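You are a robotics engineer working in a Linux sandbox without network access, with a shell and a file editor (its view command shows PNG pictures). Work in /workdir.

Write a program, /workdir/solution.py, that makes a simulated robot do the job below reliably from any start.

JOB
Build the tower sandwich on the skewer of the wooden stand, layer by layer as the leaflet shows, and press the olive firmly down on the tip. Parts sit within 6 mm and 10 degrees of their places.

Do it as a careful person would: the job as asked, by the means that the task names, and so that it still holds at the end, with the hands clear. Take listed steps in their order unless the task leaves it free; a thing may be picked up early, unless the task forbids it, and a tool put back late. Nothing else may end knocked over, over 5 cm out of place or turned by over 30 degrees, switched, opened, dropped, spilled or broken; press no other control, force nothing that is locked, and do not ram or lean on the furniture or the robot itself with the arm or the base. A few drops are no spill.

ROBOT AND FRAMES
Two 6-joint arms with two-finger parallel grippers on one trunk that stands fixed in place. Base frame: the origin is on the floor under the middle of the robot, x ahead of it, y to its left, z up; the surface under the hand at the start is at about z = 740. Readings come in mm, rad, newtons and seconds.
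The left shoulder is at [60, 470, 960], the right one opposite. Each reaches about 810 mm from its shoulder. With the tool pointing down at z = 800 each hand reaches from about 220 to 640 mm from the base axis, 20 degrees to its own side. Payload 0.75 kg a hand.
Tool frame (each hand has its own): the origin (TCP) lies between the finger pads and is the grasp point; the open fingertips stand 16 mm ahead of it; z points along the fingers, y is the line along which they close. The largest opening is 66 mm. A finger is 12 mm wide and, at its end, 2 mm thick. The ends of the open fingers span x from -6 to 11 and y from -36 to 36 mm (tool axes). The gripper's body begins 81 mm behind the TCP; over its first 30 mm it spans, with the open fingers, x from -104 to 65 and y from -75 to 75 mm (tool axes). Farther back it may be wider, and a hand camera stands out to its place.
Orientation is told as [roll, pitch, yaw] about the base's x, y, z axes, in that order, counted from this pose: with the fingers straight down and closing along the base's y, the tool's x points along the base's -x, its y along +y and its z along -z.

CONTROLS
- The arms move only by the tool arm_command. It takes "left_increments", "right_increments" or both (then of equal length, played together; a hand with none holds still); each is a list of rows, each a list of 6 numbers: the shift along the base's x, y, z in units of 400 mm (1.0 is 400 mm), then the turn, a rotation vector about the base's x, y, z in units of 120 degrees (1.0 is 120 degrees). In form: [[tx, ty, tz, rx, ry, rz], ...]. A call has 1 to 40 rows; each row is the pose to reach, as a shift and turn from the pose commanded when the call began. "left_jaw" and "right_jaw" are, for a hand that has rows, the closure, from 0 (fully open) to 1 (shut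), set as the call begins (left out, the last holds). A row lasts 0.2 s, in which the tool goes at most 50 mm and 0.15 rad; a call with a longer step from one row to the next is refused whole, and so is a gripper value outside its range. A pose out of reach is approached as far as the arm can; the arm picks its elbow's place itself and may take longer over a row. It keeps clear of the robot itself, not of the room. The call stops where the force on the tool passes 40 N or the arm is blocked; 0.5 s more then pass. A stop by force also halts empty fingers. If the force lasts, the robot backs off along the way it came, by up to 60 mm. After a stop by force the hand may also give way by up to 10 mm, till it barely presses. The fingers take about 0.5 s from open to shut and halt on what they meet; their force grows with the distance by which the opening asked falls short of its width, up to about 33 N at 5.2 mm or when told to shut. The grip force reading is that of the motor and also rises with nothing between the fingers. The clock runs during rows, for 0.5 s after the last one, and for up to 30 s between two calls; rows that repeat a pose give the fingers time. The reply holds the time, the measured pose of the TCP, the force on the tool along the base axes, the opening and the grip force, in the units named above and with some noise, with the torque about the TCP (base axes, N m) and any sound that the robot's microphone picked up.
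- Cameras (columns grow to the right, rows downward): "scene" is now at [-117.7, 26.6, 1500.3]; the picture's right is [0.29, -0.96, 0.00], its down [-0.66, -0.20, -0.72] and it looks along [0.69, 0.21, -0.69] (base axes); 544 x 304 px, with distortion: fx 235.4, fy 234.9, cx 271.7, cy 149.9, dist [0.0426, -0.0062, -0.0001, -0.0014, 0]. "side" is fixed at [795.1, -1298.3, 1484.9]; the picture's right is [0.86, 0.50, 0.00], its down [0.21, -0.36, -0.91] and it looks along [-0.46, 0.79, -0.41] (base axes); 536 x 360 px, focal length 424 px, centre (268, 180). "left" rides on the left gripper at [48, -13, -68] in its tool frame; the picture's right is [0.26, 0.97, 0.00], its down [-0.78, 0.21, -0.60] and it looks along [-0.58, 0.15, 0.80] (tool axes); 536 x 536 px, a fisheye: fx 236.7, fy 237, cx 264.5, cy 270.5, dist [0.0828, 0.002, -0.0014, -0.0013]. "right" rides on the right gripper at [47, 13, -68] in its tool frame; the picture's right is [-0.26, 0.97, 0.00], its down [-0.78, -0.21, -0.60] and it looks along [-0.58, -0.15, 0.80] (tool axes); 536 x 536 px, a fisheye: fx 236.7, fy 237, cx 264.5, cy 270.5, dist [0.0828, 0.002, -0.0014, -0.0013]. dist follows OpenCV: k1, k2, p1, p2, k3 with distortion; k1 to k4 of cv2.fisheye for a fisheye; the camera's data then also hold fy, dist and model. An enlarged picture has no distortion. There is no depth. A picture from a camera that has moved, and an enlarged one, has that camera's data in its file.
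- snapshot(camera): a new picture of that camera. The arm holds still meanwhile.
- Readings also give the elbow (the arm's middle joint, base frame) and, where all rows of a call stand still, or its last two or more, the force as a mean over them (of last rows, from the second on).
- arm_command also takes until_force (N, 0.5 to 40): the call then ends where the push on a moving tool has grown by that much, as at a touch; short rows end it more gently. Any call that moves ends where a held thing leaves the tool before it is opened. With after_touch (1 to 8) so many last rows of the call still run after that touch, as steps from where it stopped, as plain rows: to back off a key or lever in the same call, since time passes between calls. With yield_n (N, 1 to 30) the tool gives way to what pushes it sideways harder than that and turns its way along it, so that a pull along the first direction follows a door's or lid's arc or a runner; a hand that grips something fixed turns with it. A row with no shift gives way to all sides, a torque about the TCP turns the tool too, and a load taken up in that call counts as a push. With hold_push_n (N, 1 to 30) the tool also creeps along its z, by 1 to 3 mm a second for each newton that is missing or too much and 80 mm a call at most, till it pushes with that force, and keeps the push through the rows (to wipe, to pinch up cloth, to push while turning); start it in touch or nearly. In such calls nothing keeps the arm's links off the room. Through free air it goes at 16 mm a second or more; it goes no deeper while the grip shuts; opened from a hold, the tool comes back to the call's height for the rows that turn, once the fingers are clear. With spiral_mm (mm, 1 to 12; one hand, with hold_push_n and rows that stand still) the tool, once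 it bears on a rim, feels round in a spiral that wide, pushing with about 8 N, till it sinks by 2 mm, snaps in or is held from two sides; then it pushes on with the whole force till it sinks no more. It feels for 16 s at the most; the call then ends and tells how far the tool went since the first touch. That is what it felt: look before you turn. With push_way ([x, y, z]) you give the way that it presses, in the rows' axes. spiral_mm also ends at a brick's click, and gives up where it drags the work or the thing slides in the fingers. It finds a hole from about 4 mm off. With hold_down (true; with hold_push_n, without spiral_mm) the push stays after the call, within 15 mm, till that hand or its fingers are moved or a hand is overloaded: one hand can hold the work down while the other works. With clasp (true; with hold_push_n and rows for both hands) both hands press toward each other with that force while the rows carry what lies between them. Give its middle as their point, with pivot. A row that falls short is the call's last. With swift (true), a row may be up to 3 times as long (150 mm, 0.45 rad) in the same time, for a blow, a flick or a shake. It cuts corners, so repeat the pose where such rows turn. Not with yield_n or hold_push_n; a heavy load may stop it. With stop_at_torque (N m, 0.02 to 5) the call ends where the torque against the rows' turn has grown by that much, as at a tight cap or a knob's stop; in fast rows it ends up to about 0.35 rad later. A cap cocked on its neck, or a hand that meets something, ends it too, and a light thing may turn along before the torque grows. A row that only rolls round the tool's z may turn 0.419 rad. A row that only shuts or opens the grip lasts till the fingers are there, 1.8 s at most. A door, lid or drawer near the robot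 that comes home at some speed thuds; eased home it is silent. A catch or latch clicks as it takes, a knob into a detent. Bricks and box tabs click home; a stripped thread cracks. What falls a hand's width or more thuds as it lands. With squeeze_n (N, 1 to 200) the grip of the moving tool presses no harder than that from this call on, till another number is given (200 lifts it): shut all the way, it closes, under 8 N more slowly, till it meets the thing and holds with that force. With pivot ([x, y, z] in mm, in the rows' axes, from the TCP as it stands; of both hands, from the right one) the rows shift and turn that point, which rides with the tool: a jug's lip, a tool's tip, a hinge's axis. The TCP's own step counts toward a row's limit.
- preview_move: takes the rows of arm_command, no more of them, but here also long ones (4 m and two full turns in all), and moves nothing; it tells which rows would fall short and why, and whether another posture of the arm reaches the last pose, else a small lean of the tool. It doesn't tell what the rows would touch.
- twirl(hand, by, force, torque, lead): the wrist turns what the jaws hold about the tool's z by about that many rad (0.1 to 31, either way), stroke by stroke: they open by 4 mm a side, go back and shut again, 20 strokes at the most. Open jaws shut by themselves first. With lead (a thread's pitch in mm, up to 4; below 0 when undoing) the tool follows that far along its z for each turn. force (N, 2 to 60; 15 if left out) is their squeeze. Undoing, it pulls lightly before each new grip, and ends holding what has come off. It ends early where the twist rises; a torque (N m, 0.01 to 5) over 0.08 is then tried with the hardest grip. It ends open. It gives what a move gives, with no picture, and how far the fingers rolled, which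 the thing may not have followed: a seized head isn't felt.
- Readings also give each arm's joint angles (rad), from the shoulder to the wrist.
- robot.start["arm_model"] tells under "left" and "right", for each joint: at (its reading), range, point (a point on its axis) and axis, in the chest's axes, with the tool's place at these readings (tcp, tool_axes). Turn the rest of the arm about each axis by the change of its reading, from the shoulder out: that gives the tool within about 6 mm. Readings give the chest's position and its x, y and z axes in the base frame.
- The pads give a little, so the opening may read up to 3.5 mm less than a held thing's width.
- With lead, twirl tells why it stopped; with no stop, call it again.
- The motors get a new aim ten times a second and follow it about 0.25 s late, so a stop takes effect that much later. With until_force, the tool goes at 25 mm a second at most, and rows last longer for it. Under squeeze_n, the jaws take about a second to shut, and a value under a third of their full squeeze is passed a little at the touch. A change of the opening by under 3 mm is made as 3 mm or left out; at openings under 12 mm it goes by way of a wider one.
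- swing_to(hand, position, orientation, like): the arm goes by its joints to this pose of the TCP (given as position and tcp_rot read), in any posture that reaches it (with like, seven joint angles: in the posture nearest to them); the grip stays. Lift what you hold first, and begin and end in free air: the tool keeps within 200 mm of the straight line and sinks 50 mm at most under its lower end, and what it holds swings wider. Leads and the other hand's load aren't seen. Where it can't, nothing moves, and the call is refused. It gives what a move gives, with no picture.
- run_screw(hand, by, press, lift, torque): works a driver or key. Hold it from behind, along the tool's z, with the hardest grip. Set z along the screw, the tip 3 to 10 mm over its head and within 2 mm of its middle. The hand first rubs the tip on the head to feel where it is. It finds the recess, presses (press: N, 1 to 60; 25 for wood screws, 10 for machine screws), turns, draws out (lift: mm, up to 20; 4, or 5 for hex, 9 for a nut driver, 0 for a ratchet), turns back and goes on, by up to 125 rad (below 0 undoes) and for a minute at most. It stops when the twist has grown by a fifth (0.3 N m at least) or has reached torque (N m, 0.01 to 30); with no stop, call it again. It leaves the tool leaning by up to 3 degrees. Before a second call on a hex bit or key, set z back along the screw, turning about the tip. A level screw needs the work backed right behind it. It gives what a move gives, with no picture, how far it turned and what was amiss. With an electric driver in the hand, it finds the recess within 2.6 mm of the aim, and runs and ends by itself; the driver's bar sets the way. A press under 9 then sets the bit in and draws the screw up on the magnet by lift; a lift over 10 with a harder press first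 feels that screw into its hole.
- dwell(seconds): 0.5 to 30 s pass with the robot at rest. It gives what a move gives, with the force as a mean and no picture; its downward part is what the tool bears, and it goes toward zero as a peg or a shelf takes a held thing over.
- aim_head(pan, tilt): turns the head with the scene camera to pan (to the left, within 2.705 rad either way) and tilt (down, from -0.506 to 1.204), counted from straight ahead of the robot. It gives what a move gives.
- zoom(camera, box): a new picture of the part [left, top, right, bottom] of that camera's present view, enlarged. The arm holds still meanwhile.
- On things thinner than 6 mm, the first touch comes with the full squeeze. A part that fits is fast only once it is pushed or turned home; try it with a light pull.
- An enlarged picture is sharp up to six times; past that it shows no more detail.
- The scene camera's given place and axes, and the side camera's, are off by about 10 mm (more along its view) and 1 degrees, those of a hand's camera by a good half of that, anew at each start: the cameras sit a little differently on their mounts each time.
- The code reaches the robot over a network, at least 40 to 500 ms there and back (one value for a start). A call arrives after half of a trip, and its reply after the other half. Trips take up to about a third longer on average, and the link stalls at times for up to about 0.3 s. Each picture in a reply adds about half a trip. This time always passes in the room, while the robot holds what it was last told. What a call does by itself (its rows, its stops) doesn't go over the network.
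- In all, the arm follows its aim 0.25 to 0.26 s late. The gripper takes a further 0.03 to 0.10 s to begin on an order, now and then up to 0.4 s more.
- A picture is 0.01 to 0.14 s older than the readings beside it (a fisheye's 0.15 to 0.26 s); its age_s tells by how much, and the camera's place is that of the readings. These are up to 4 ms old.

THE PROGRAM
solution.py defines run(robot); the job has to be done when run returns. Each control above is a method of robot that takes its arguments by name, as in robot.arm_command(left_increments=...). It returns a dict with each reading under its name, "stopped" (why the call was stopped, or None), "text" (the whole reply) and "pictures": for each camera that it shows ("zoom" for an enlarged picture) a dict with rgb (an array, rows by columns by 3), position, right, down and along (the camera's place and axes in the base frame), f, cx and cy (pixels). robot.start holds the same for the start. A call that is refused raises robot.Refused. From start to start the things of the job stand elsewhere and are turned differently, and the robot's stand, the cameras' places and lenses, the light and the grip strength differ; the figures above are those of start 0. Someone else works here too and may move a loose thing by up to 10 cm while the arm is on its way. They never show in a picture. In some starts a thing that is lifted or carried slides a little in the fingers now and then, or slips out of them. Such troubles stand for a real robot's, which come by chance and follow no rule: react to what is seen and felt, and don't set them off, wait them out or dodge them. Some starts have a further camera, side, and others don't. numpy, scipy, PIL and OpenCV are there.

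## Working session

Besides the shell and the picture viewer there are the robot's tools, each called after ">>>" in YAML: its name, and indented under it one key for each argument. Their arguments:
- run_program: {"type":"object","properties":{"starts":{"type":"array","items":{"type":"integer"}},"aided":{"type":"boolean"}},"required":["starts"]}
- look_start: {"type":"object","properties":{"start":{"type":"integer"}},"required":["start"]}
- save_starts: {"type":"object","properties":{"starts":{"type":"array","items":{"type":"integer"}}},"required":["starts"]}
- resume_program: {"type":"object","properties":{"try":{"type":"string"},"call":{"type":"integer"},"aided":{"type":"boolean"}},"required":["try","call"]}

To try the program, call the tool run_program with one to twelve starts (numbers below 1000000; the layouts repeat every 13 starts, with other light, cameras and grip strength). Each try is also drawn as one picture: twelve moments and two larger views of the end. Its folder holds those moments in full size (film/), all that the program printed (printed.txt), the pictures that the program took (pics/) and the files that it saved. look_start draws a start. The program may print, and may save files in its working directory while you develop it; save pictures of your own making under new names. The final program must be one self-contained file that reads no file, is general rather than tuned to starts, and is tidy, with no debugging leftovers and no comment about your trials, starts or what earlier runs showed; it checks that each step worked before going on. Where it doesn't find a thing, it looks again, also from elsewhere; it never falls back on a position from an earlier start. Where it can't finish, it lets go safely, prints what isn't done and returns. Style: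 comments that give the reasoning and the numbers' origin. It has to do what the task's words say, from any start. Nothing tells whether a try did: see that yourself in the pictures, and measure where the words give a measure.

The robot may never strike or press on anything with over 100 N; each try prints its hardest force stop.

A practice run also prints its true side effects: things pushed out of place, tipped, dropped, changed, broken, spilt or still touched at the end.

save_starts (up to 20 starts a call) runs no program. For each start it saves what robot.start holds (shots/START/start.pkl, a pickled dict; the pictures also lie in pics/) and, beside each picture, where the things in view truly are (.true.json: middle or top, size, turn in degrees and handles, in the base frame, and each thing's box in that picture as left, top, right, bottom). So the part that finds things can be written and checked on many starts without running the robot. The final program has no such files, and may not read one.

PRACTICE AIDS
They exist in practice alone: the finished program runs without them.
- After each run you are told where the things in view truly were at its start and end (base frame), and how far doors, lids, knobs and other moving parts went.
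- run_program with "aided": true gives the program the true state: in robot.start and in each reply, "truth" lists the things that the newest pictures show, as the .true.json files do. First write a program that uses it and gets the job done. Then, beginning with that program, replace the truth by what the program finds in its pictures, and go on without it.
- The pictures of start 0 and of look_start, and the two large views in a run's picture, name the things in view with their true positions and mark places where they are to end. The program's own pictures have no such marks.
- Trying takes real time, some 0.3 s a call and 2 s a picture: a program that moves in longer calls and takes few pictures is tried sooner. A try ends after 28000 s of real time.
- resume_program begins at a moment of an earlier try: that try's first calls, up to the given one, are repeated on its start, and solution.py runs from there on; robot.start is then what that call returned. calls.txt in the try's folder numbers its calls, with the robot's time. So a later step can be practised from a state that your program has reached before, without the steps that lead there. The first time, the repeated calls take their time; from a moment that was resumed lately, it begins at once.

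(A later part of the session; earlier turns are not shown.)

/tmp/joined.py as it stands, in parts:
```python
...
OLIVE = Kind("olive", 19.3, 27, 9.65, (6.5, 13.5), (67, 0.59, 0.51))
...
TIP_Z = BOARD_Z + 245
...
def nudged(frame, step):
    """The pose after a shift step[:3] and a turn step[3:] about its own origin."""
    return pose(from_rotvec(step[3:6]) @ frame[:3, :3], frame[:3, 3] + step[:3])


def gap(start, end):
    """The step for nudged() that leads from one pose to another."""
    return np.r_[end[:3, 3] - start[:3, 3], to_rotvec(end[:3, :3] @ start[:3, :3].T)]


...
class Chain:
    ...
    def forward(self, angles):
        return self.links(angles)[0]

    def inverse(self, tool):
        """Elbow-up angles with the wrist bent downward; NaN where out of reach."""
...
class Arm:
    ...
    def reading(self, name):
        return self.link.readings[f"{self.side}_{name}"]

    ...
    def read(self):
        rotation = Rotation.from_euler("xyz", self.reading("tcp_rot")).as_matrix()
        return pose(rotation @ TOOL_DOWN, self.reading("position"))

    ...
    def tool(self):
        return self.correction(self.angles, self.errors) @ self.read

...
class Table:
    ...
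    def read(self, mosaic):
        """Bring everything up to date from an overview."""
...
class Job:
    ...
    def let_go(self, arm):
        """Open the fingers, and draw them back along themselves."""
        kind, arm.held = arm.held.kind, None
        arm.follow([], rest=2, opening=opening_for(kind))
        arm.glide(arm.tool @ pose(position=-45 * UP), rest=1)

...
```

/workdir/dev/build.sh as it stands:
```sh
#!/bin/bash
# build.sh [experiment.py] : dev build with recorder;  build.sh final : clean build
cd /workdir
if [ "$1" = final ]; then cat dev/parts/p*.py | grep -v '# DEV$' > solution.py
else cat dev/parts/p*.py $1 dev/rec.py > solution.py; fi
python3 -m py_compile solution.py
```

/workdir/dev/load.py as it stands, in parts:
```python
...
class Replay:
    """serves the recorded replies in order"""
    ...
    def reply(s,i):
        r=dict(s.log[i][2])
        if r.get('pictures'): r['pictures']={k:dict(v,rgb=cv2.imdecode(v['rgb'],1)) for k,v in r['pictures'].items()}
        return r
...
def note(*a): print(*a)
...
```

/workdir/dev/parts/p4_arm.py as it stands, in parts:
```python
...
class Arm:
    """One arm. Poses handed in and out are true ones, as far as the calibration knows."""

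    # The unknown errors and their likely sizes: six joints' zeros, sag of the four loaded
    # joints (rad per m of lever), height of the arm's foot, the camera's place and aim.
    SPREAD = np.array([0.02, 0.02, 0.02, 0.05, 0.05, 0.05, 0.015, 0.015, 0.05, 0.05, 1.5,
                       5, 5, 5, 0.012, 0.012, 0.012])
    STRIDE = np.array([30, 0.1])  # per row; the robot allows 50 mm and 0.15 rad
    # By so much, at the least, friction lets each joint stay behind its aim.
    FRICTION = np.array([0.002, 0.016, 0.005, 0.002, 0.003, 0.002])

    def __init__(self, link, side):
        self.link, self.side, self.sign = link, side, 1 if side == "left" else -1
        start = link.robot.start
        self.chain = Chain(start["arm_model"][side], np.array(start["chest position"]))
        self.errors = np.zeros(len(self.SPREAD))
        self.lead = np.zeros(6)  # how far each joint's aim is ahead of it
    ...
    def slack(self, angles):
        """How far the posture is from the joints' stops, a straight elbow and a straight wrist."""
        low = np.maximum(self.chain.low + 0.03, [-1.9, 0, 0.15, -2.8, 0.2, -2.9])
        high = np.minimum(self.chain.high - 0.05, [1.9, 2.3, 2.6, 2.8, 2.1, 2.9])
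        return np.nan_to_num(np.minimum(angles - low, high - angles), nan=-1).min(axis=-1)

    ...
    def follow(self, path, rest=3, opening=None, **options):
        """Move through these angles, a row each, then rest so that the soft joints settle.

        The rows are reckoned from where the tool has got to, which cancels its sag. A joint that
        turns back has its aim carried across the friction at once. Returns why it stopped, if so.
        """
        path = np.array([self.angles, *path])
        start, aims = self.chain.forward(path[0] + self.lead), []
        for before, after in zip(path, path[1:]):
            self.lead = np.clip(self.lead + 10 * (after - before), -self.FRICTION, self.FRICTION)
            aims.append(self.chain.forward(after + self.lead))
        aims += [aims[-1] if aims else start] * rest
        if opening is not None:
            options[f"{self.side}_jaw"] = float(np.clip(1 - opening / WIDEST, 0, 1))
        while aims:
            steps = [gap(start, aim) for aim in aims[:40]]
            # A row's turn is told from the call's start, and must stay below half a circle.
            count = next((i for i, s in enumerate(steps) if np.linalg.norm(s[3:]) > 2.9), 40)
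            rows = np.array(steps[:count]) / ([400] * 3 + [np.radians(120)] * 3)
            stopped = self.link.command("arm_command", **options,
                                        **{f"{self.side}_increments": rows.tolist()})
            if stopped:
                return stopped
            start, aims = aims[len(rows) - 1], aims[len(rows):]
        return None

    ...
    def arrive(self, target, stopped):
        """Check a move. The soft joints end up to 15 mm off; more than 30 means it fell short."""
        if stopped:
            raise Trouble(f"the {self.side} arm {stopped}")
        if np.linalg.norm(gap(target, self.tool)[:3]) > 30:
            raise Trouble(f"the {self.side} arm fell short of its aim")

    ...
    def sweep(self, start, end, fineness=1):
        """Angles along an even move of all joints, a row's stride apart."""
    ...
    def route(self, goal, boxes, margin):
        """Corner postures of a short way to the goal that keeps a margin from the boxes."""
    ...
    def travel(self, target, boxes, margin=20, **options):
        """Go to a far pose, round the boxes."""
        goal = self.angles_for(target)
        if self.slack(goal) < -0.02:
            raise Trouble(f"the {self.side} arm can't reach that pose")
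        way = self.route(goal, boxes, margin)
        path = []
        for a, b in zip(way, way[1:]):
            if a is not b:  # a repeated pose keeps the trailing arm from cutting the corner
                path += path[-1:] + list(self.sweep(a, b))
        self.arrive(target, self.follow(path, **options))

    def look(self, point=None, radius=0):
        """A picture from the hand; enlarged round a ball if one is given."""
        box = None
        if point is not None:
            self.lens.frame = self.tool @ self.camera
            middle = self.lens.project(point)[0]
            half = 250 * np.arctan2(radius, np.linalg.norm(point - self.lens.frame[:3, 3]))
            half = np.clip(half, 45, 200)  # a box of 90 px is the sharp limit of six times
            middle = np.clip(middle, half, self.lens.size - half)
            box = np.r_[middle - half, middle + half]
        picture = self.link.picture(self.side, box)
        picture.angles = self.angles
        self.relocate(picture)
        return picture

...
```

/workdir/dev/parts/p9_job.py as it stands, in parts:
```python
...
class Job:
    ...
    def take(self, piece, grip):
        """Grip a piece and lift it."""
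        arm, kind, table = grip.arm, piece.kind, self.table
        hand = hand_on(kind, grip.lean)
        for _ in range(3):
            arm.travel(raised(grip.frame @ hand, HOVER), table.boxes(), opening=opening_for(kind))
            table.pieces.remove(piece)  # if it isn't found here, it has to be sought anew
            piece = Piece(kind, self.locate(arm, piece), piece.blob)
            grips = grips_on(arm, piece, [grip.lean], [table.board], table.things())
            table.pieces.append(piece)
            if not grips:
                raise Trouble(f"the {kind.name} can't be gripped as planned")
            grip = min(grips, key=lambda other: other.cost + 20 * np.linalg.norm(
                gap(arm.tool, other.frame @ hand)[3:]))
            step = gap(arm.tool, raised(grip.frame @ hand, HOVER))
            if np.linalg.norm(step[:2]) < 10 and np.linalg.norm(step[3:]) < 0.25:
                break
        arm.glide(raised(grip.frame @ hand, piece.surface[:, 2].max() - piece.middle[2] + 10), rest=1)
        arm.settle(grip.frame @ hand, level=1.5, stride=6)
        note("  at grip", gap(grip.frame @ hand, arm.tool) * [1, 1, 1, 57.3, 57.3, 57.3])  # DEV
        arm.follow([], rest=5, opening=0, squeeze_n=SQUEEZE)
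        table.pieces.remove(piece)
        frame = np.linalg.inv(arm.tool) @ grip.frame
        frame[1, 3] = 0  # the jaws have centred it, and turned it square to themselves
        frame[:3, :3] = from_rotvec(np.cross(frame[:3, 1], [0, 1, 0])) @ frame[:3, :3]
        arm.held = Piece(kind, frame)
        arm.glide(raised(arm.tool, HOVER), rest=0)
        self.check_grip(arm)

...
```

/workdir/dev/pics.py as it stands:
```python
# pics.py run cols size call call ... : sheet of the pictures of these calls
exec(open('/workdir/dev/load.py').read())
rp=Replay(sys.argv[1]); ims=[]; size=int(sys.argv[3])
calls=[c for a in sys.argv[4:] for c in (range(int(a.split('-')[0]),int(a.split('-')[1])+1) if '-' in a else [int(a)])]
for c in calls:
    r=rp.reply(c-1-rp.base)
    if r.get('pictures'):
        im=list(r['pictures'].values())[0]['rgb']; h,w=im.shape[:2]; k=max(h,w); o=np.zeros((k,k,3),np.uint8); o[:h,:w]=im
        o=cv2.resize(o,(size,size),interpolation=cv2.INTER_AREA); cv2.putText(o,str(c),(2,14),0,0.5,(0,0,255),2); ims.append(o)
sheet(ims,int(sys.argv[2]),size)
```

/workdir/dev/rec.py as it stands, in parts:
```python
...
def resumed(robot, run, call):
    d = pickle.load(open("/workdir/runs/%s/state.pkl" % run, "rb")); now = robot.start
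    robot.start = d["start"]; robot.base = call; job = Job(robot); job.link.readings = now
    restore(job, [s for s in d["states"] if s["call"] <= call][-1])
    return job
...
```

>>> run_program:
  starts: [3]

```text
start 3: the program ran to its end; ended at 66 s after 34 calls; force stops 0; side effects: none; picture: runs/011_start3/film.png
truly, at the start (base frame, mm): wooden skewer stand middle [450.0, 90.0, 874.0], turned -90.0 degrees; large toast square middle [577.0, 337.0, 758.0], turned 77.0 degrees; chicken patty middle [538.0, 217.0, 758.0], turned 110.0 degrees; cheddar square middle [417.0, -122.0, 756.0], turned 20.0 degrees; tomato round middle [627.0, -171.0, 754.0], turned 88.0 degrees; large toast square middle [507.0, 513.0, 758.0], turned -66.0 degrees; omelette square middle [392.0, 294.0, 757.0], turned 59.0 degrees; sausage round middle [454.0, -263.0, 757.0], turned -123.0 degrees; tomato round middle [554.0, -218.0, 756.0], turned 115.0 degrees; medium toast square middle [306.0, 376.0, 758.0], turned -171.0 degrees; cheddar square middle [542.0, -80.0, 756.0], turned 158.0 degrees; sausage round middle [322.0, -225.0, 757.0], turned 102.0 degrees; cucumber round middle [374.0, -305.0, 756.0], turned 81.0 degrees; medium toast square middle [475.0, 351.0, 758.0], turned -28.0 degrees; cucumber round middle [387.0, -240.0, 756.0], turned -82.0 degrees; small toast square middle [336.0, 115.0, 758.0], turned 12.0 degrees
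truly, at the end (base frame, mm): wooden skewer stand middle [450.0, 90.0, 874.0], turned -90.0 degrees; large toast square middle [577.0, 337.0, 758.0], turned 77.0 degrees; chicken patty middle [538.0, 217.0, 758.0], turned 110.0 degrees; cheddar square middle [417.0, -122.0, 756.0], turned 20.0 degrees; tomato round middle [627.0, -171.0, 754.0], turned 88.0 degrees; large toast square middle [507.0, 513.0, 758.0], turned -66.0 degrees; omelette square middle [392.0, 294.0, 757.0], turned 59.0 degrees; sausage round middle [454.0, -263.0, 757.0], turned -123.0 degrees; tomato round middle [554.0, -218.0, 756.0], turned 115.0 degrees; medium toast square middle [306.0, 376.0, 758.0], turned -171.0 degrees; cheddar square middle [542.0, -80.0, 756.0], turned 158.0 degrees; sausage round middle [322.0, -225.0, 757.0], turned 102.0 degrees; cucumber round middle [374.0, -305.0, 756.0], turned 81.0 degrees; medium toast square middle [475.0, 351.0, 758.0], turned -28.0 degrees; cucumber round middle [387.0, -240.0, 756.0], turned -82.0 degrees; small toast square middle [336.0, 115.0, 758.0], turned 12.0 degrees
Traceback (most recent call last):
  File "solution.py", line 1737, in run
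    try: _run(r)
         ~~~~^^^
  File "solution.py", line 1677, in run
    job=Job(robot); job.prepare(); job.survey(); T=job.table; arm,other=job.arms
                    ~~~~~~~~~~~^^
  File "solution.py", line 1412, in prepare
    arm.travel(tool, table.boxes(), margin=50)
    ~~~~~~~~~~^^^^^^^^^^^^^^^^^^^^^^^^^^^^^^^^
  File "solution.py", line 844, in travel
    self.arrive(target, self.follow(path, **options))
    ~~~~~~~~~~~^^^^^^^^^^^^^^^^^^^^^^^^^^^^^^^^^^^^^^
  File "solution.py", line 779, in arrive
    raise Trouble(f"the {self.side} arm fell short of its aim")
<run_path>.Trouble: the left arm fell short of its aim
real 41 s {'arm_command': 23, 'aim_head': 0, 'dwell': 1, 'snapshot': 10, 'zoom': 3} cpu 5
```

```bash
cd /workdir; cat runs/011_start3/log.txt
```

```text
  13 table [444.33  75.3 ] 87.0 19 []
  32   [short: row 26 (row 26: the arm is stretched; short by 6.0 mm and 0.105 rad)]
  34   [short: row 2 (row 2: the arm is stretched; short by 10.0 mm and 0.0 rad)]
```

```bash
cd /workdir; python3 - <<'EOF'
exec(open('/workdir/dev/load.py').read())
rp=Replay('011_start3'); job=Job(rp); arm=job.arms[0]
for i in (29,31,33):
    job.link.readings=rp.reply(i-2); a0=arm.angles; s=arm.read
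    n,kw,r=rp.log[i]; rows=np.array(kw['left_increments'])*([400]*3+[np.radians(120)]*3)
    job.link.readings=rp.reply(i); print(i+1,len(rows),'from',a0,'to',arm.angles,'aim',arm.chain.inverse(nudged(s,rows[-1])), arm.read[:3,3],nudged(s,rows[-1])[:3,3])
    if i==33: print(np.array([arm.chain.inverse(nudged(s,q)) for q in rows[:4]])); print(r['text'][r['text'].find('left hand out'):][:300])
    if i==31: print(np.array([arm.chain.inverse(nudged(s,q)) for q in rows[-8:]]))
print(arm.chain.low,arm.chain.high)
EOF
```

```text
30 14 from [-1.31  0.81  1.41  1.03  0.54 -1.45] to [-1.3   0.56  0.65  0.59  1.52 -1.63] aim [-1.29  0.58  0.68  0.58  1.5  -1.64] [315.2 -33.4 930.5] [316.53 -30.68 929.75]
32 32 from [-1.3   0.56  0.65  0.59  1.52 -1.63] to [-0.98  0.28  0.03 -0.32  1.75  0.79] aim [-0.92  0.32  0.09 -0.46  1.68  1.21] [343.1 -58.7 930. ] [352.56 -63.46 946.19]
[[-0.97  0.38  0.22 -0.32  1.64  0.84]
 [-0.96  0.37  0.19 -0.35  1.64  0.94]
 [-0.95  0.35  0.16 -0.39  1.65  1.03]
 [-0.94  0.34  0.13 -0.42  1.66  1.12]
 [-0.92  0.32  0.09 -0.46  1.68  1.21]
 [-0.92  0.32  0.09 -0.46  1.68  1.21]
 [-0.92  0.32  0.09 -0.46  1.68  1.21]
 [-0.92  0.32  0.09 -0.46  1.68  1.21]]
34 38 from [-0.98  0.28  0.03 -0.32  1.75  0.79] to [-0.97  0.37  0.09 -0.33  1.8   0.78] aim [ 0.63  1.16  1.92 -0.87  1.11  2.24] [337.6 -44.9 966.7] [402.32 552.6  888.9 ]
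[[-0.97   nan   nan   nan   nan   nan]
 [-0.97   nan   nan   nan   nan   nan]
 [-0.97   nan   nan   nan   nan   nan]
 [-0.96   nan   nan   nan   nan   nan]]
left hand out of reach, approached as far as the arm can: row 2 (row 2: the arm is stretched; short by 10.0 mm and 0.0 rad)
right_position: [296.3, -519.9, 1126.7]
right_tcp_rot: [0.021, -0.314, -0.002]
right_force: [1.4, 0.1, 1.7]
right_moment: [0.0, 0.02, -0.04]
right_width: 66.0
right_gripper_for
[-3.05  0.15 -0.16 -3.05 -1.83 -3.06] [3.05 3.19 2.91 3.05 2.2  3.05]
```

```bash
cd /workdir; python3 - <<'EOF'
p='/workdir/dev/parts/p4_arm.py'; s=open(p).read()
s=s.replace("[-1.9, 0, 0.15, -2.8, 0.2, -2.9]","[-1.9, 0, 0.38, -2.8, 0.2, -2.9]")
a=s.index("        way = self.route(goal, boxes, margin)\n"); b=s.index("    def look(")
s=s[:a]+'''        for _ in range(3):
            way, path = self.route(goal, boxes, margin), []
            for a, b in zip(way, way[1:]):
                if a is not b:  # a repeated pose keeps the trailing arm from cutting the corner
                    path += path[-1:] + list(self.sweep(a, b))
            stopped = self.follow(path, **options)
            if stopped or np.linalg.norm(gap(target, self.tool)[:3]) < 30:
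                break
            # A call ends at a row that is out of reach: draw the hand in a little and go on.
            self.follow([self.angles + [0, 0.1, 0.15, 0, 0, 0]], rest=0)
        self.arrive(target, stopped)

'''+s[b:]
open(p,'w').write(s)
EOF
dev/build.sh dev/e9.py
```

```text
(no output)
```

>>> run_program:
  starts: [3]

```text
start 3: the program ran to its end; ended at 40 s after 24 calls; force stops 0; side effects: none; picture: runs/012_start3/film.png
truly, at the start (base frame, mm): wooden skewer stand middle [450.0, 90.0, 874.0], turned -90.0 degrees; large toast square middle [577.0, 337.0, 758.0], turned 77.0 degrees; chicken patty middle [538.0, 217.0, 758.0], turned 110.0 degrees; cheddar square middle [417.0, -122.0, 756.0], turned 20.0 degrees; tomato round middle [627.0, -171.0, 754.0], turned 88.0 degrees; large toast square middle [507.0, 513.0, 758.0], turned -66.0 degrees; omelette square middle [392.0, 294.0, 757.0], turned 59.0 degrees; sausage round middle [454.0, -263.0, 757.0], turned -123.0 degrees; tomato round middle [554.0, -218.0, 756.0], turned 115.0 degrees; medium toast square middle [306.0, 376.0, 758.0], turned -171.0 degrees; cheddar square middle [542.0, -80.0, 756.0], turned 158.0 degrees; sausage round middle [322.0, -225.0, 757.0], turned 102.0 degrees; cucumber round middle [374.0, -305.0, 756.0], turned 81.0 degrees; medium toast square middle [475.0, 351.0, 758.0], turned -28.0 degrees; cucumber round middle [387.0, -240.0, 756.0], turned -82.0 degrees; small toast square middle [336.0, 115.0, 758.0], turned 12.0 degrees
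truly, at the end (base frame, mm): wooden skewer stand middle [450.0, 90.0, 874.0], turned -90.0 degrees; large toast square middle [577.0, 337.0, 758.0], turned 77.0 degrees; chicken patty middle [538.0, 217.0, 758.0], turned 110.0 degrees; cheddar square middle [417.0, -122.0, 756.0], turned 20.0 degrees; tomato round middle [627.0, -171.0, 754.0], turned 88.0 degrees; large toast square middle [507.0, 513.0, 758.0], turned -66.0 degrees; omelette square middle [392.0, 294.0, 757.0], turned 59.0 degrees; sausage round middle [454.0, -263.0, 757.0], turned -123.0 degrees; tomato round middle [554.0, -218.0, 756.0], turned 115.0 degrees; medium toast square middle [306.0, 376.0, 758.0], turned -171.0 degrees; cheddar square middle [542.0, -80.0, 756.0], turned 158.0 degrees; sausage round middle [322.0, -225.0, 757.0], turned 102.0 degrees; cucumber round middle [374.0, -305.0, 756.0], turned 81.0 degrees; medium toast square middle [475.0, 351.0, 758.0], turned -28.0 degrees; cucumber round middle [387.0, -240.0, 756.0], turned -82.0 degrees; small toast square middle [336.0, 115.0, 758.0], turned 12.0 degrees
Traceback (most recent call last):
  File "solution.py", line 641, in command
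    self.readings = getattr(self.robot, name)(**arguments)
                    ~~~~~~~~~~~~~~~~~~~~~~~~~^^^^^^^^^^^^^
  File "solution.py", line 1711, in f
    t = time.time(); r = getattr(s._r, name)(**kw); s.t[name] += time.time() - t
                         ~~~~~~~~~~~~~~~~~~~^^^^^^
Refused: row 17 steps farther than a row can; nothing moved

The above exception was the direct cause of the following exception:

Traceback (most recent call last):
  File "solution.py", line 1742, in run
    try: _run(r)
         ~~~~^^^
  File "solution.py", line 1682, in run
    job=Job(robot); job.prepare(); job.survey(); T=job.table; arm,other=job.arms
                    ~~~~~~~~~~~^^
  File "solution.py", line 1417, in prepare
    arm.travel(tool, table.boxes(), margin=50)
    ~~~~~~~~~~^^^^^^^^^^^^^^^^^^^^^^^^^^^^^^^^
  File "solution.py", line 844, in travel
    stopped = self.follow(path, **options)
  File "solution.py", line 753, in follow
    stopped = self.link.command("arm_command", **options,
  File "solution.py", line 643, in command
    raise Trouble(f"the robot refused {name}: {refusal}") from refusal
<run_path>.Trouble: the robot refused arm_command: row 17 steps farther than a row can; nothing moved
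real 27 s {'arm_command': 13, 'aim_head': 0, 'dwell': 1, 'snapshot': 5, 'zoom': 3} cpu 4
```

```bash
cd /workdir; cat runs/012_start3/log.txt
```

```text
  13 table [444.42  75.22] 87.0 19 []
```

```bash
cd /workdir; python3 - <<'EOF'
p='/workdir/dev/parts/p4_arm.py'; s=open(p).read()
s=s.replace('''            aims.append(self.chain.forward(after + self.lead))
''','''            last = aims[-1] if aims else start
            step = gap(last, self.chain.forward(after + self.lead))
            parts = int(np.max(np.linalg.norm(step.reshape(2, 3), axis=1) / self.LONGEST_ROW)) + 1
            aims += [nudged(last, step * (part + 1) / parts) for part in range(parts)]
''')
s=s.replace("    STRIDE = np.array([30, 0.1])  # per row; the robot allows 50 mm and 0.15 rad\n","    LONGEST_ROW = np.array([49, 0.145])  # the robot allows 50 mm and 0.15 rad\n    STRIDE = np.array([36, 0.12])  # per row, on long moves\n")
open(p,'w').write(s)
EOF
dev/build.sh dev/e9.py
```

```text
(no output)
```

>>> run_program:
  starts: [3]

```text
start 3: the program ran to its end; ended at 182 s after 97 calls; force stops 0; side effects: tower olive is still touched; picture: runs/013_start3/film.png
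truly, at the start (base frame, mm): wooden skewer stand middle [450.0, 90.0, 874.0], turned -90.0 degrees; large toast square middle [577.0, 337.0, 758.0], turned 77.0 degrees; chicken patty middle [538.0, 217.0, 758.0], turned 110.0 degrees; cheddar square middle [417.0, -122.0, 756.0], turned 20.0 degrees; tomato round middle [627.0, -171.0, 754.0], turned 88.0 degrees; large toast square middle [507.0, 513.0, 758.0], turned -66.0 degrees; omelette square middle [392.0, 294.0, 757.0], turned 59.0 degrees; sausage round middle [454.0, -263.0, 757.0], turned -123.0 degrees; tomato round middle [554.0, -218.0, 756.0], turned 115.0 degrees; medium toast square middle [306.0, 376.0, 758.0], turned -171.0 degrees; cheddar square middle [542.0, -80.0, 756.0], turned 158.0 degrees; sausage round middle [322.0, -225.0, 757.0], turned 102.0 degrees; cucumber round middle [374.0, -305.0, 756.0], turned 81.0 degrees; medium toast square middle [475.0, 351.0, 758.0], turned -28.0 degrees; cucumber round middle [387.0, -240.0, 756.0], turned -82.0 degrees; small toast square middle [336.0, 115.0, 758.0], turned 12.0 degrees
truly, at the end (base frame, mm): wooden skewer stand middle [450.0, 90.0, 874.0], turned -90.0 degrees; large toast square middle [577.0, 337.0, 758.0], turned 77.0 degrees; chicken patty middle [538.0, 217.0, 758.0], turned 110.0 degrees; cheddar square middle [417.0, -122.0, 756.0], turned 20.0 degrees; tomato round middle [627.0, -171.0, 754.0], turned 88.0 degrees; large toast square middle [507.0, 513.0, 758.0], turned -66.0 degrees; omelette square middle [392.0, 294.0, 757.0], turned 59.0 degrees; sausage round middle [454.0, -263.0, 757.0], turned -123.0 degrees; tomato round middle [554.0, -218.0, 756.0], turned 115.0 degrees; medium toast square middle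 [306.0, 376.0, 758.0], turned -171.0 degrees; cheddar square middle [542.0, -80.0, 756.0], turned 158.0 degrees; sausage round middle [322.0, -225.0, 757.0], turned 102.0 degrees; cucumber round middle [374.0, -305.0, 756.0], turned 81.0 degrees; medium toast square middle [475.0, 351.0, 758.0], turned -28.0 degrees; cucumber round middle [387.0, -240.0, 756.0], turned -82.0 degrees; small toast square middle [336.0, 115.0, 758.0], turned 12.0 degrees
real 128 s {'arm_command': 72, 'aim_head': 1, 'dwell': 1, 'snapshot': 26, 'zoom': 14} cpu 15
```

```bash
cd /workdir; cat runs/013_start3/log.txt
```

```text
  13 table [444.37  75.24] 87.0 19 []
  63 table [448.76  93.09] 87.5 19 []
  63 agreeing 69 64 [457.76  92.64   0.01 159.   438.5    0.   752.  ] [[761.26 194.73   0.01 110.   220.     0.   800.  ]]
  63 [ 2.49  2.39  4.81  7.92  9.42 -2.74  1.79 -1.83 10.95 -2.69 -0.88 -1.65  0.69 10.7  -5.44 -0.46 -0.19]
  63 [ -4.89  -1.74   0.42  29.12 -10.04  23.71  -3.59  -1.16  -7.96  13.3   -0.09  -2.1   -1.3   -2.77  -8.69  11.05  11.9 ]
  70 table [448.75  93.1 ] 87.5 19 []
  70 olive at (580, 76, 765)
  70 -0.7 0.2805542517582125 109.79482408030299
  72   locate [2.14 0.26 0.04] [-0. -0.  1.] 0.17
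  72     both [ 2.12  0.21 -0.12] [-0. -0.  1.] 0.19
  74   at grip [ 0.43  0.42  0.5  -0.24 -0.07 -0.12]
  77   held [ 0.25 -0.15] 0.75 swing -0.0 0.00 width 17.5 5.8
  83   tip [ 0.55 -0.65] 0.63 heading -180 cost 0.0
  85   held [-0.8  -0.15] 0.69 swing -0.0 0.00 width 17.5 5.7
  88 0 [0.62 0.28 0.52] [0.7, -1.8, 6.4] 17.5
  90 4 [-0.57 -0.02 -1.47] [1.6, -3.8, 5.4] 17.5
  92 8 [ 0.03 -0.02  0.63] [-1.5, 2.5, 2.7] 17.5
  94 12 [0.85 0.07 0.66] [3.7, -6.8, 8.8] 17.5
  96 16 [1.14 0.17 3.46] [3.9, -7.8, 10.7] 17.5
```

```bash
cd /workdir; python3 dev/pics.py 013_start3 5 280 72 77 80 85 87 89 91 93 95 97
```

```text
(no output)
```

View /workdir/dev/out/m.png

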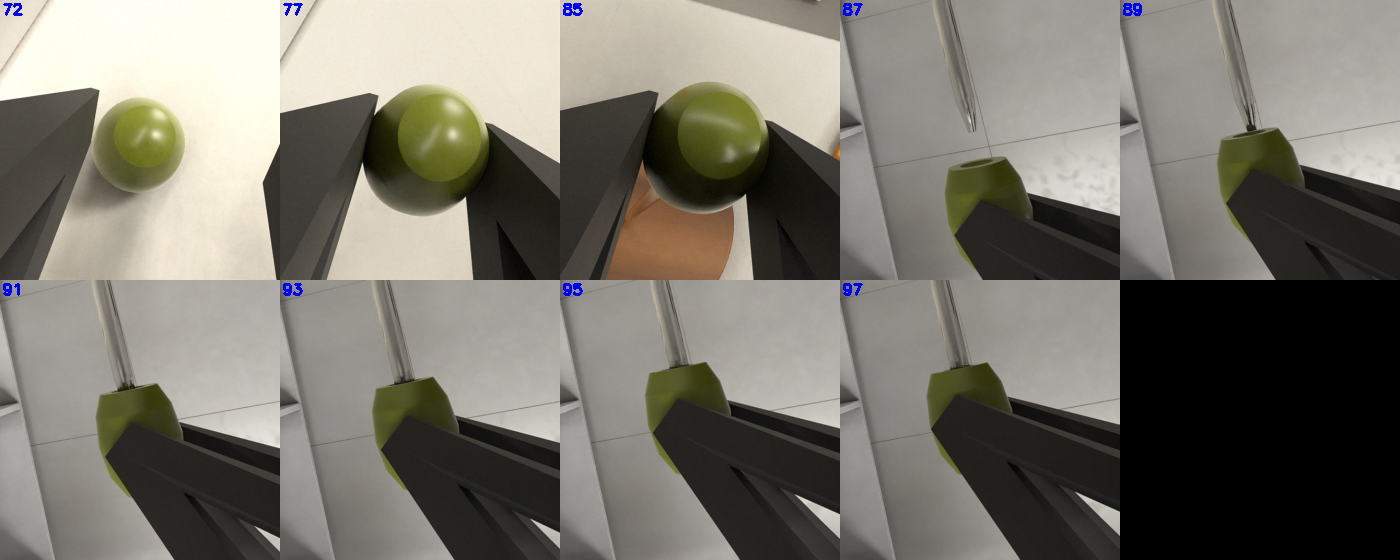

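```bash
cd /workdir && cat > dev/e10.py <<'EOF'

def run(robot):
    job=resumed(robot,'013_start3',97); T=job.table; arm,other=job.arms; tip=np.r_[T.stand,TIP_Z]
    def depth(): return TIP_Z+OLIVE.height/2-(arm.tool@arm.held.frame)[2,3]
    note('depth',depth())
    for sq,push in ((5,4),(5,8),(12,8),(12,12),(12,16),(20,20),(20,26)):
        st=arm.follow([],rest=10,opening=0,squeeze_n=sq,hold_push_n=push,push_way=[0,0,-1])
        note(sq,push,'depth %.1f'%depth(),(arm.tool@arm.held.frame)[:2,3]-T.stand,arm.reading('force'),arm.reading('width'),arm.reading('gripper_force'))
        if push==4: note(job.link.readings['text'])
        other.look(tip,30)
    job.let_go(arm); other.look(tip,30); arm.look(tip,30)
EOF
dev/build.sh dev/e10.py
```

```text
(no output)
```

>>> resume_program:
  try: "013_start3"
  call: 97

```text
start 3: the program ran to its end; ended at 207 s after 18 calls; force stops 0; side effects: none; picture: runs/014_start3/film.png
truly, at the start (base frame, mm): wooden skewer stand middle [450.0, 90.0, 874.0], turned -90.0 degrees; large toast square middle [577.0, 337.0, 758.0], turned 77.0 degrees; chicken patty middle [538.0, 217.0, 758.0], turned 110.0 degrees; cheddar square middle [417.0, -122.0, 756.0], turned 20.0 degrees; tomato round middle [627.0, -171.0, 754.0], turned 88.0 degrees; large toast square middle [507.0, 513.0, 758.0], turned -66.0 degrees; omelette square middle [392.0, 294.0, 757.0], turned 59.0 degrees; sausage round middle [454.0, -263.0, 757.0], turned -123.0 degrees; tomato round middle [554.0, -218.0, 756.0], turned 115.0 degrees; medium toast square middle [306.0, 376.0, 758.0], turned -171.0 degrees; cheddar square middle [542.0, -80.0, 756.0], turned 158.0 degrees; sausage round middle [322.0, -225.0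, 757.0], turned 102.0 degrees; cucumber round middle [374.0, -305.0, 756.0], turned 81.0 degrees; medium toast square middle [475.0, 351.0, 758.0], turned -28.0 degrees; cucumber round middle [387.0, -240.0, 756.0], turned -82.0 degrees; small toast square middle [336.0, 115.0, 758.0], turned 12.0 degrees
truly, at the end (base frame, mm): wooden skewer stand middle [450.0, 90.0, 874.0], turned -90.0 degrees; large toast square middle [577.0, 337.0, 758.0], turned 77.0 degrees; chicken patty middle [538.0, 217.0, 758.0], turned 110.0 degrees; cheddar square middle [417.0, -122.0, 756.0], turned 20.0 degrees; tomato round middle [627.0, -171.0, 754.0], turned 88.0 degrees; large toast square middle [507.0, 513.0, 758.0], turned -66.0 degrees; omelette square middle [392.0, 294.0, 757.0], turned 59.0 degrees; sausage round middle [454.0, -263.0, 757.0], turned -123.0 degrees; tomato round middle [554.0, -218.0, 756.0], turned 115.0 degrees; medium toast square middle [306.0, 376.0, 758.0], turned -171.0 degrees; cheddar square middle [542.0, -80.0, 756.0], turned 158.0 degrees; sausage round middle [322.0, -225.0, 757.0], turned 102.0 degrees; cucumber round middle [374.0, -305.0, 756.0], turned 81.0 degrees; medium toast square middle [475.0, 351.0, 758.0], turned -28.0 degrees; cucumber round middle [387.0, -240.0, 756.0], turned -82.0 degrees; small toast square middle [336.0, 115.0, 758.0], turned 12.0 degrees
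real 23 s {'arm_command': 15, 'zoom': 8} cpu 1
```

```bash
cd /workdir; d=$(ls -d runs/014*); cat $d/log.txt; python3 dev/pics.py $(basename $d) 5 280 98-115
```

```text
  97 depth 12.371740854157338
  98 5 4 depth 12.6 [ 1.84 -0.48] [2.3, -5.5, 11.0] 17.5 6.4
  98 clock: 185.2
left_position: [439.6, 88.4, 1004.5]
left_tcp_rot: [0.024, 0.709, -3.131]
left_force: [2.3, -5.5, 11.0]
left_mean force: [2.05, -4.67, 8.76]
left_moment: [0.26, 0.11, 0.28]
left_width: 17.5
left_gripper_force: 6.4
left_joint angles: [0.988, 0.354, 0.0, 1.433, -0.681, 1.016, -1.885]
left_elbow: [147.7, 335.9, 1221.0]
right_position: [443.3, 7.4, 963.1]
right_tcp_rot: [-0.021, -0.752, 1.452]
right_force: [-1.4, -2.1, 1.3]
right_mean force: [-1.84, -2.12, 1.91]
right_moment: [-0.12, 0.09, 0.1]
right_width: 66.0
right_gripper_force: 0.2
right_joint angles: [0.757, 0.553, 0.0, 1.269, 0.632, 0.791, -1.018]
right_elbow: [212.0, -327.0, 1184.1]
left joints allow a turn about the tool's z of: [1.047, -4.887]
chest position: [-0.2, 0.0, 960.1]
chest axes: [[1.0, 0.0, 0.0001], [0.0, 1.0, 0.0], [-0.0001, 0.0, 1.0]]
head pan, tilt: [0.0, 0.892]
 100 5 8 depth 19.1 [ 1.14 -0.  ] [2.2, -3.7, 9.4] 17.5 6.3
 102 12 8 depth 23.0 [ 1.39 -0.31] [1.1, -4.0, 12.2] 16.0 11.4
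 104   [arm_command stopped: stopped in row 9 (left hand): the held thing left the tool; the commanded pose is now the measured one]
 104 12 12 depth 46.0 [-0.69 -0.1 ] [-3.3, 5.2, -3.4] 5.0 11.9
 106 12 16 depth 62.8 [ 3.33 -0.16] [1.3, -2.7, 11.9] 5.0 12.8
 108 20 20 depth 77.2 [ 6.75 -0.42] [2.0, -2.0, 17.4] 4.8 24.6
 110 20 26 depth 105.7 [11.07 -0.37] [1.8, 1.1, 23.1] 3.0 24.3
```

View /workdir/dev/out/m.png

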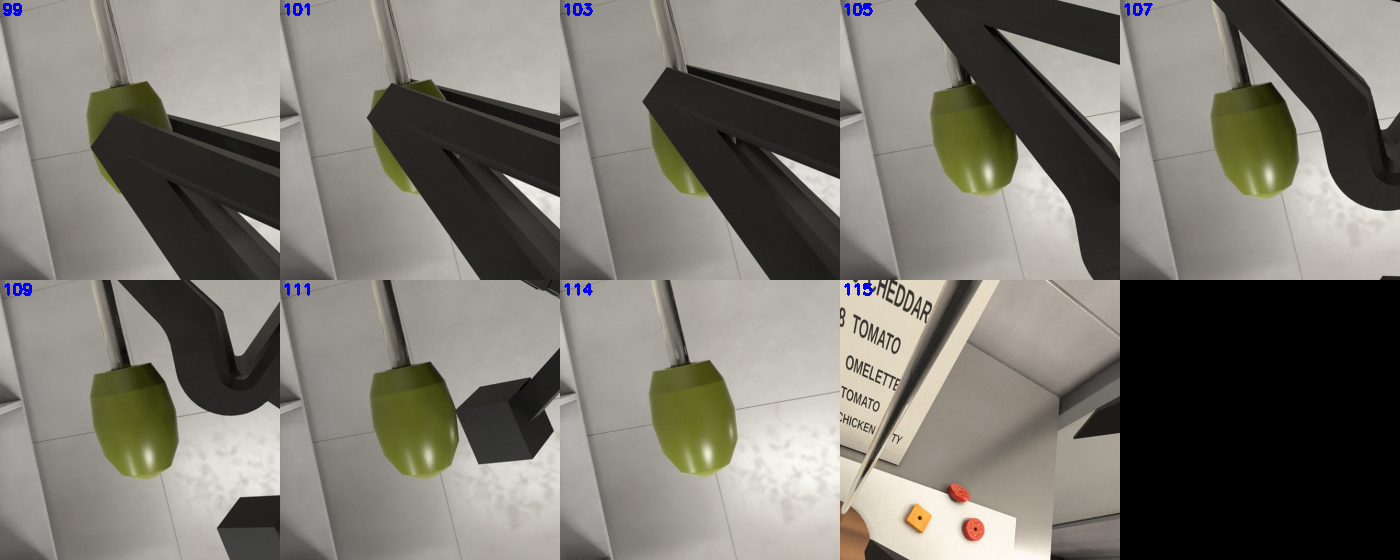

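```bash
cd /workdir; wc -l dev/parts/*.py; ls runs | tail -20
```

```text
   44 dev/parts/p0_head.py
  130 dev/parts/p1_geom.py
  126 dev/parts/p2_picture.py
  265 dev/parts/p3_shapes.py
  307 dev/parts/p4_arm.py
  118 dev/parts/p5_calib.py
  180 dev/parts/p6_table.py
   78 dev/parts/p7_grips.py
  104 dev/parts/p8_scene.py
  319 dev/parts/p9_job.py
 1671 total
002_start0
003_start0
004_start0
005_start10
005_start5
006_start3
007_start3
008_start3
009_start3
010_start3
011_start3
012_start3
013_start3
014_start3
```

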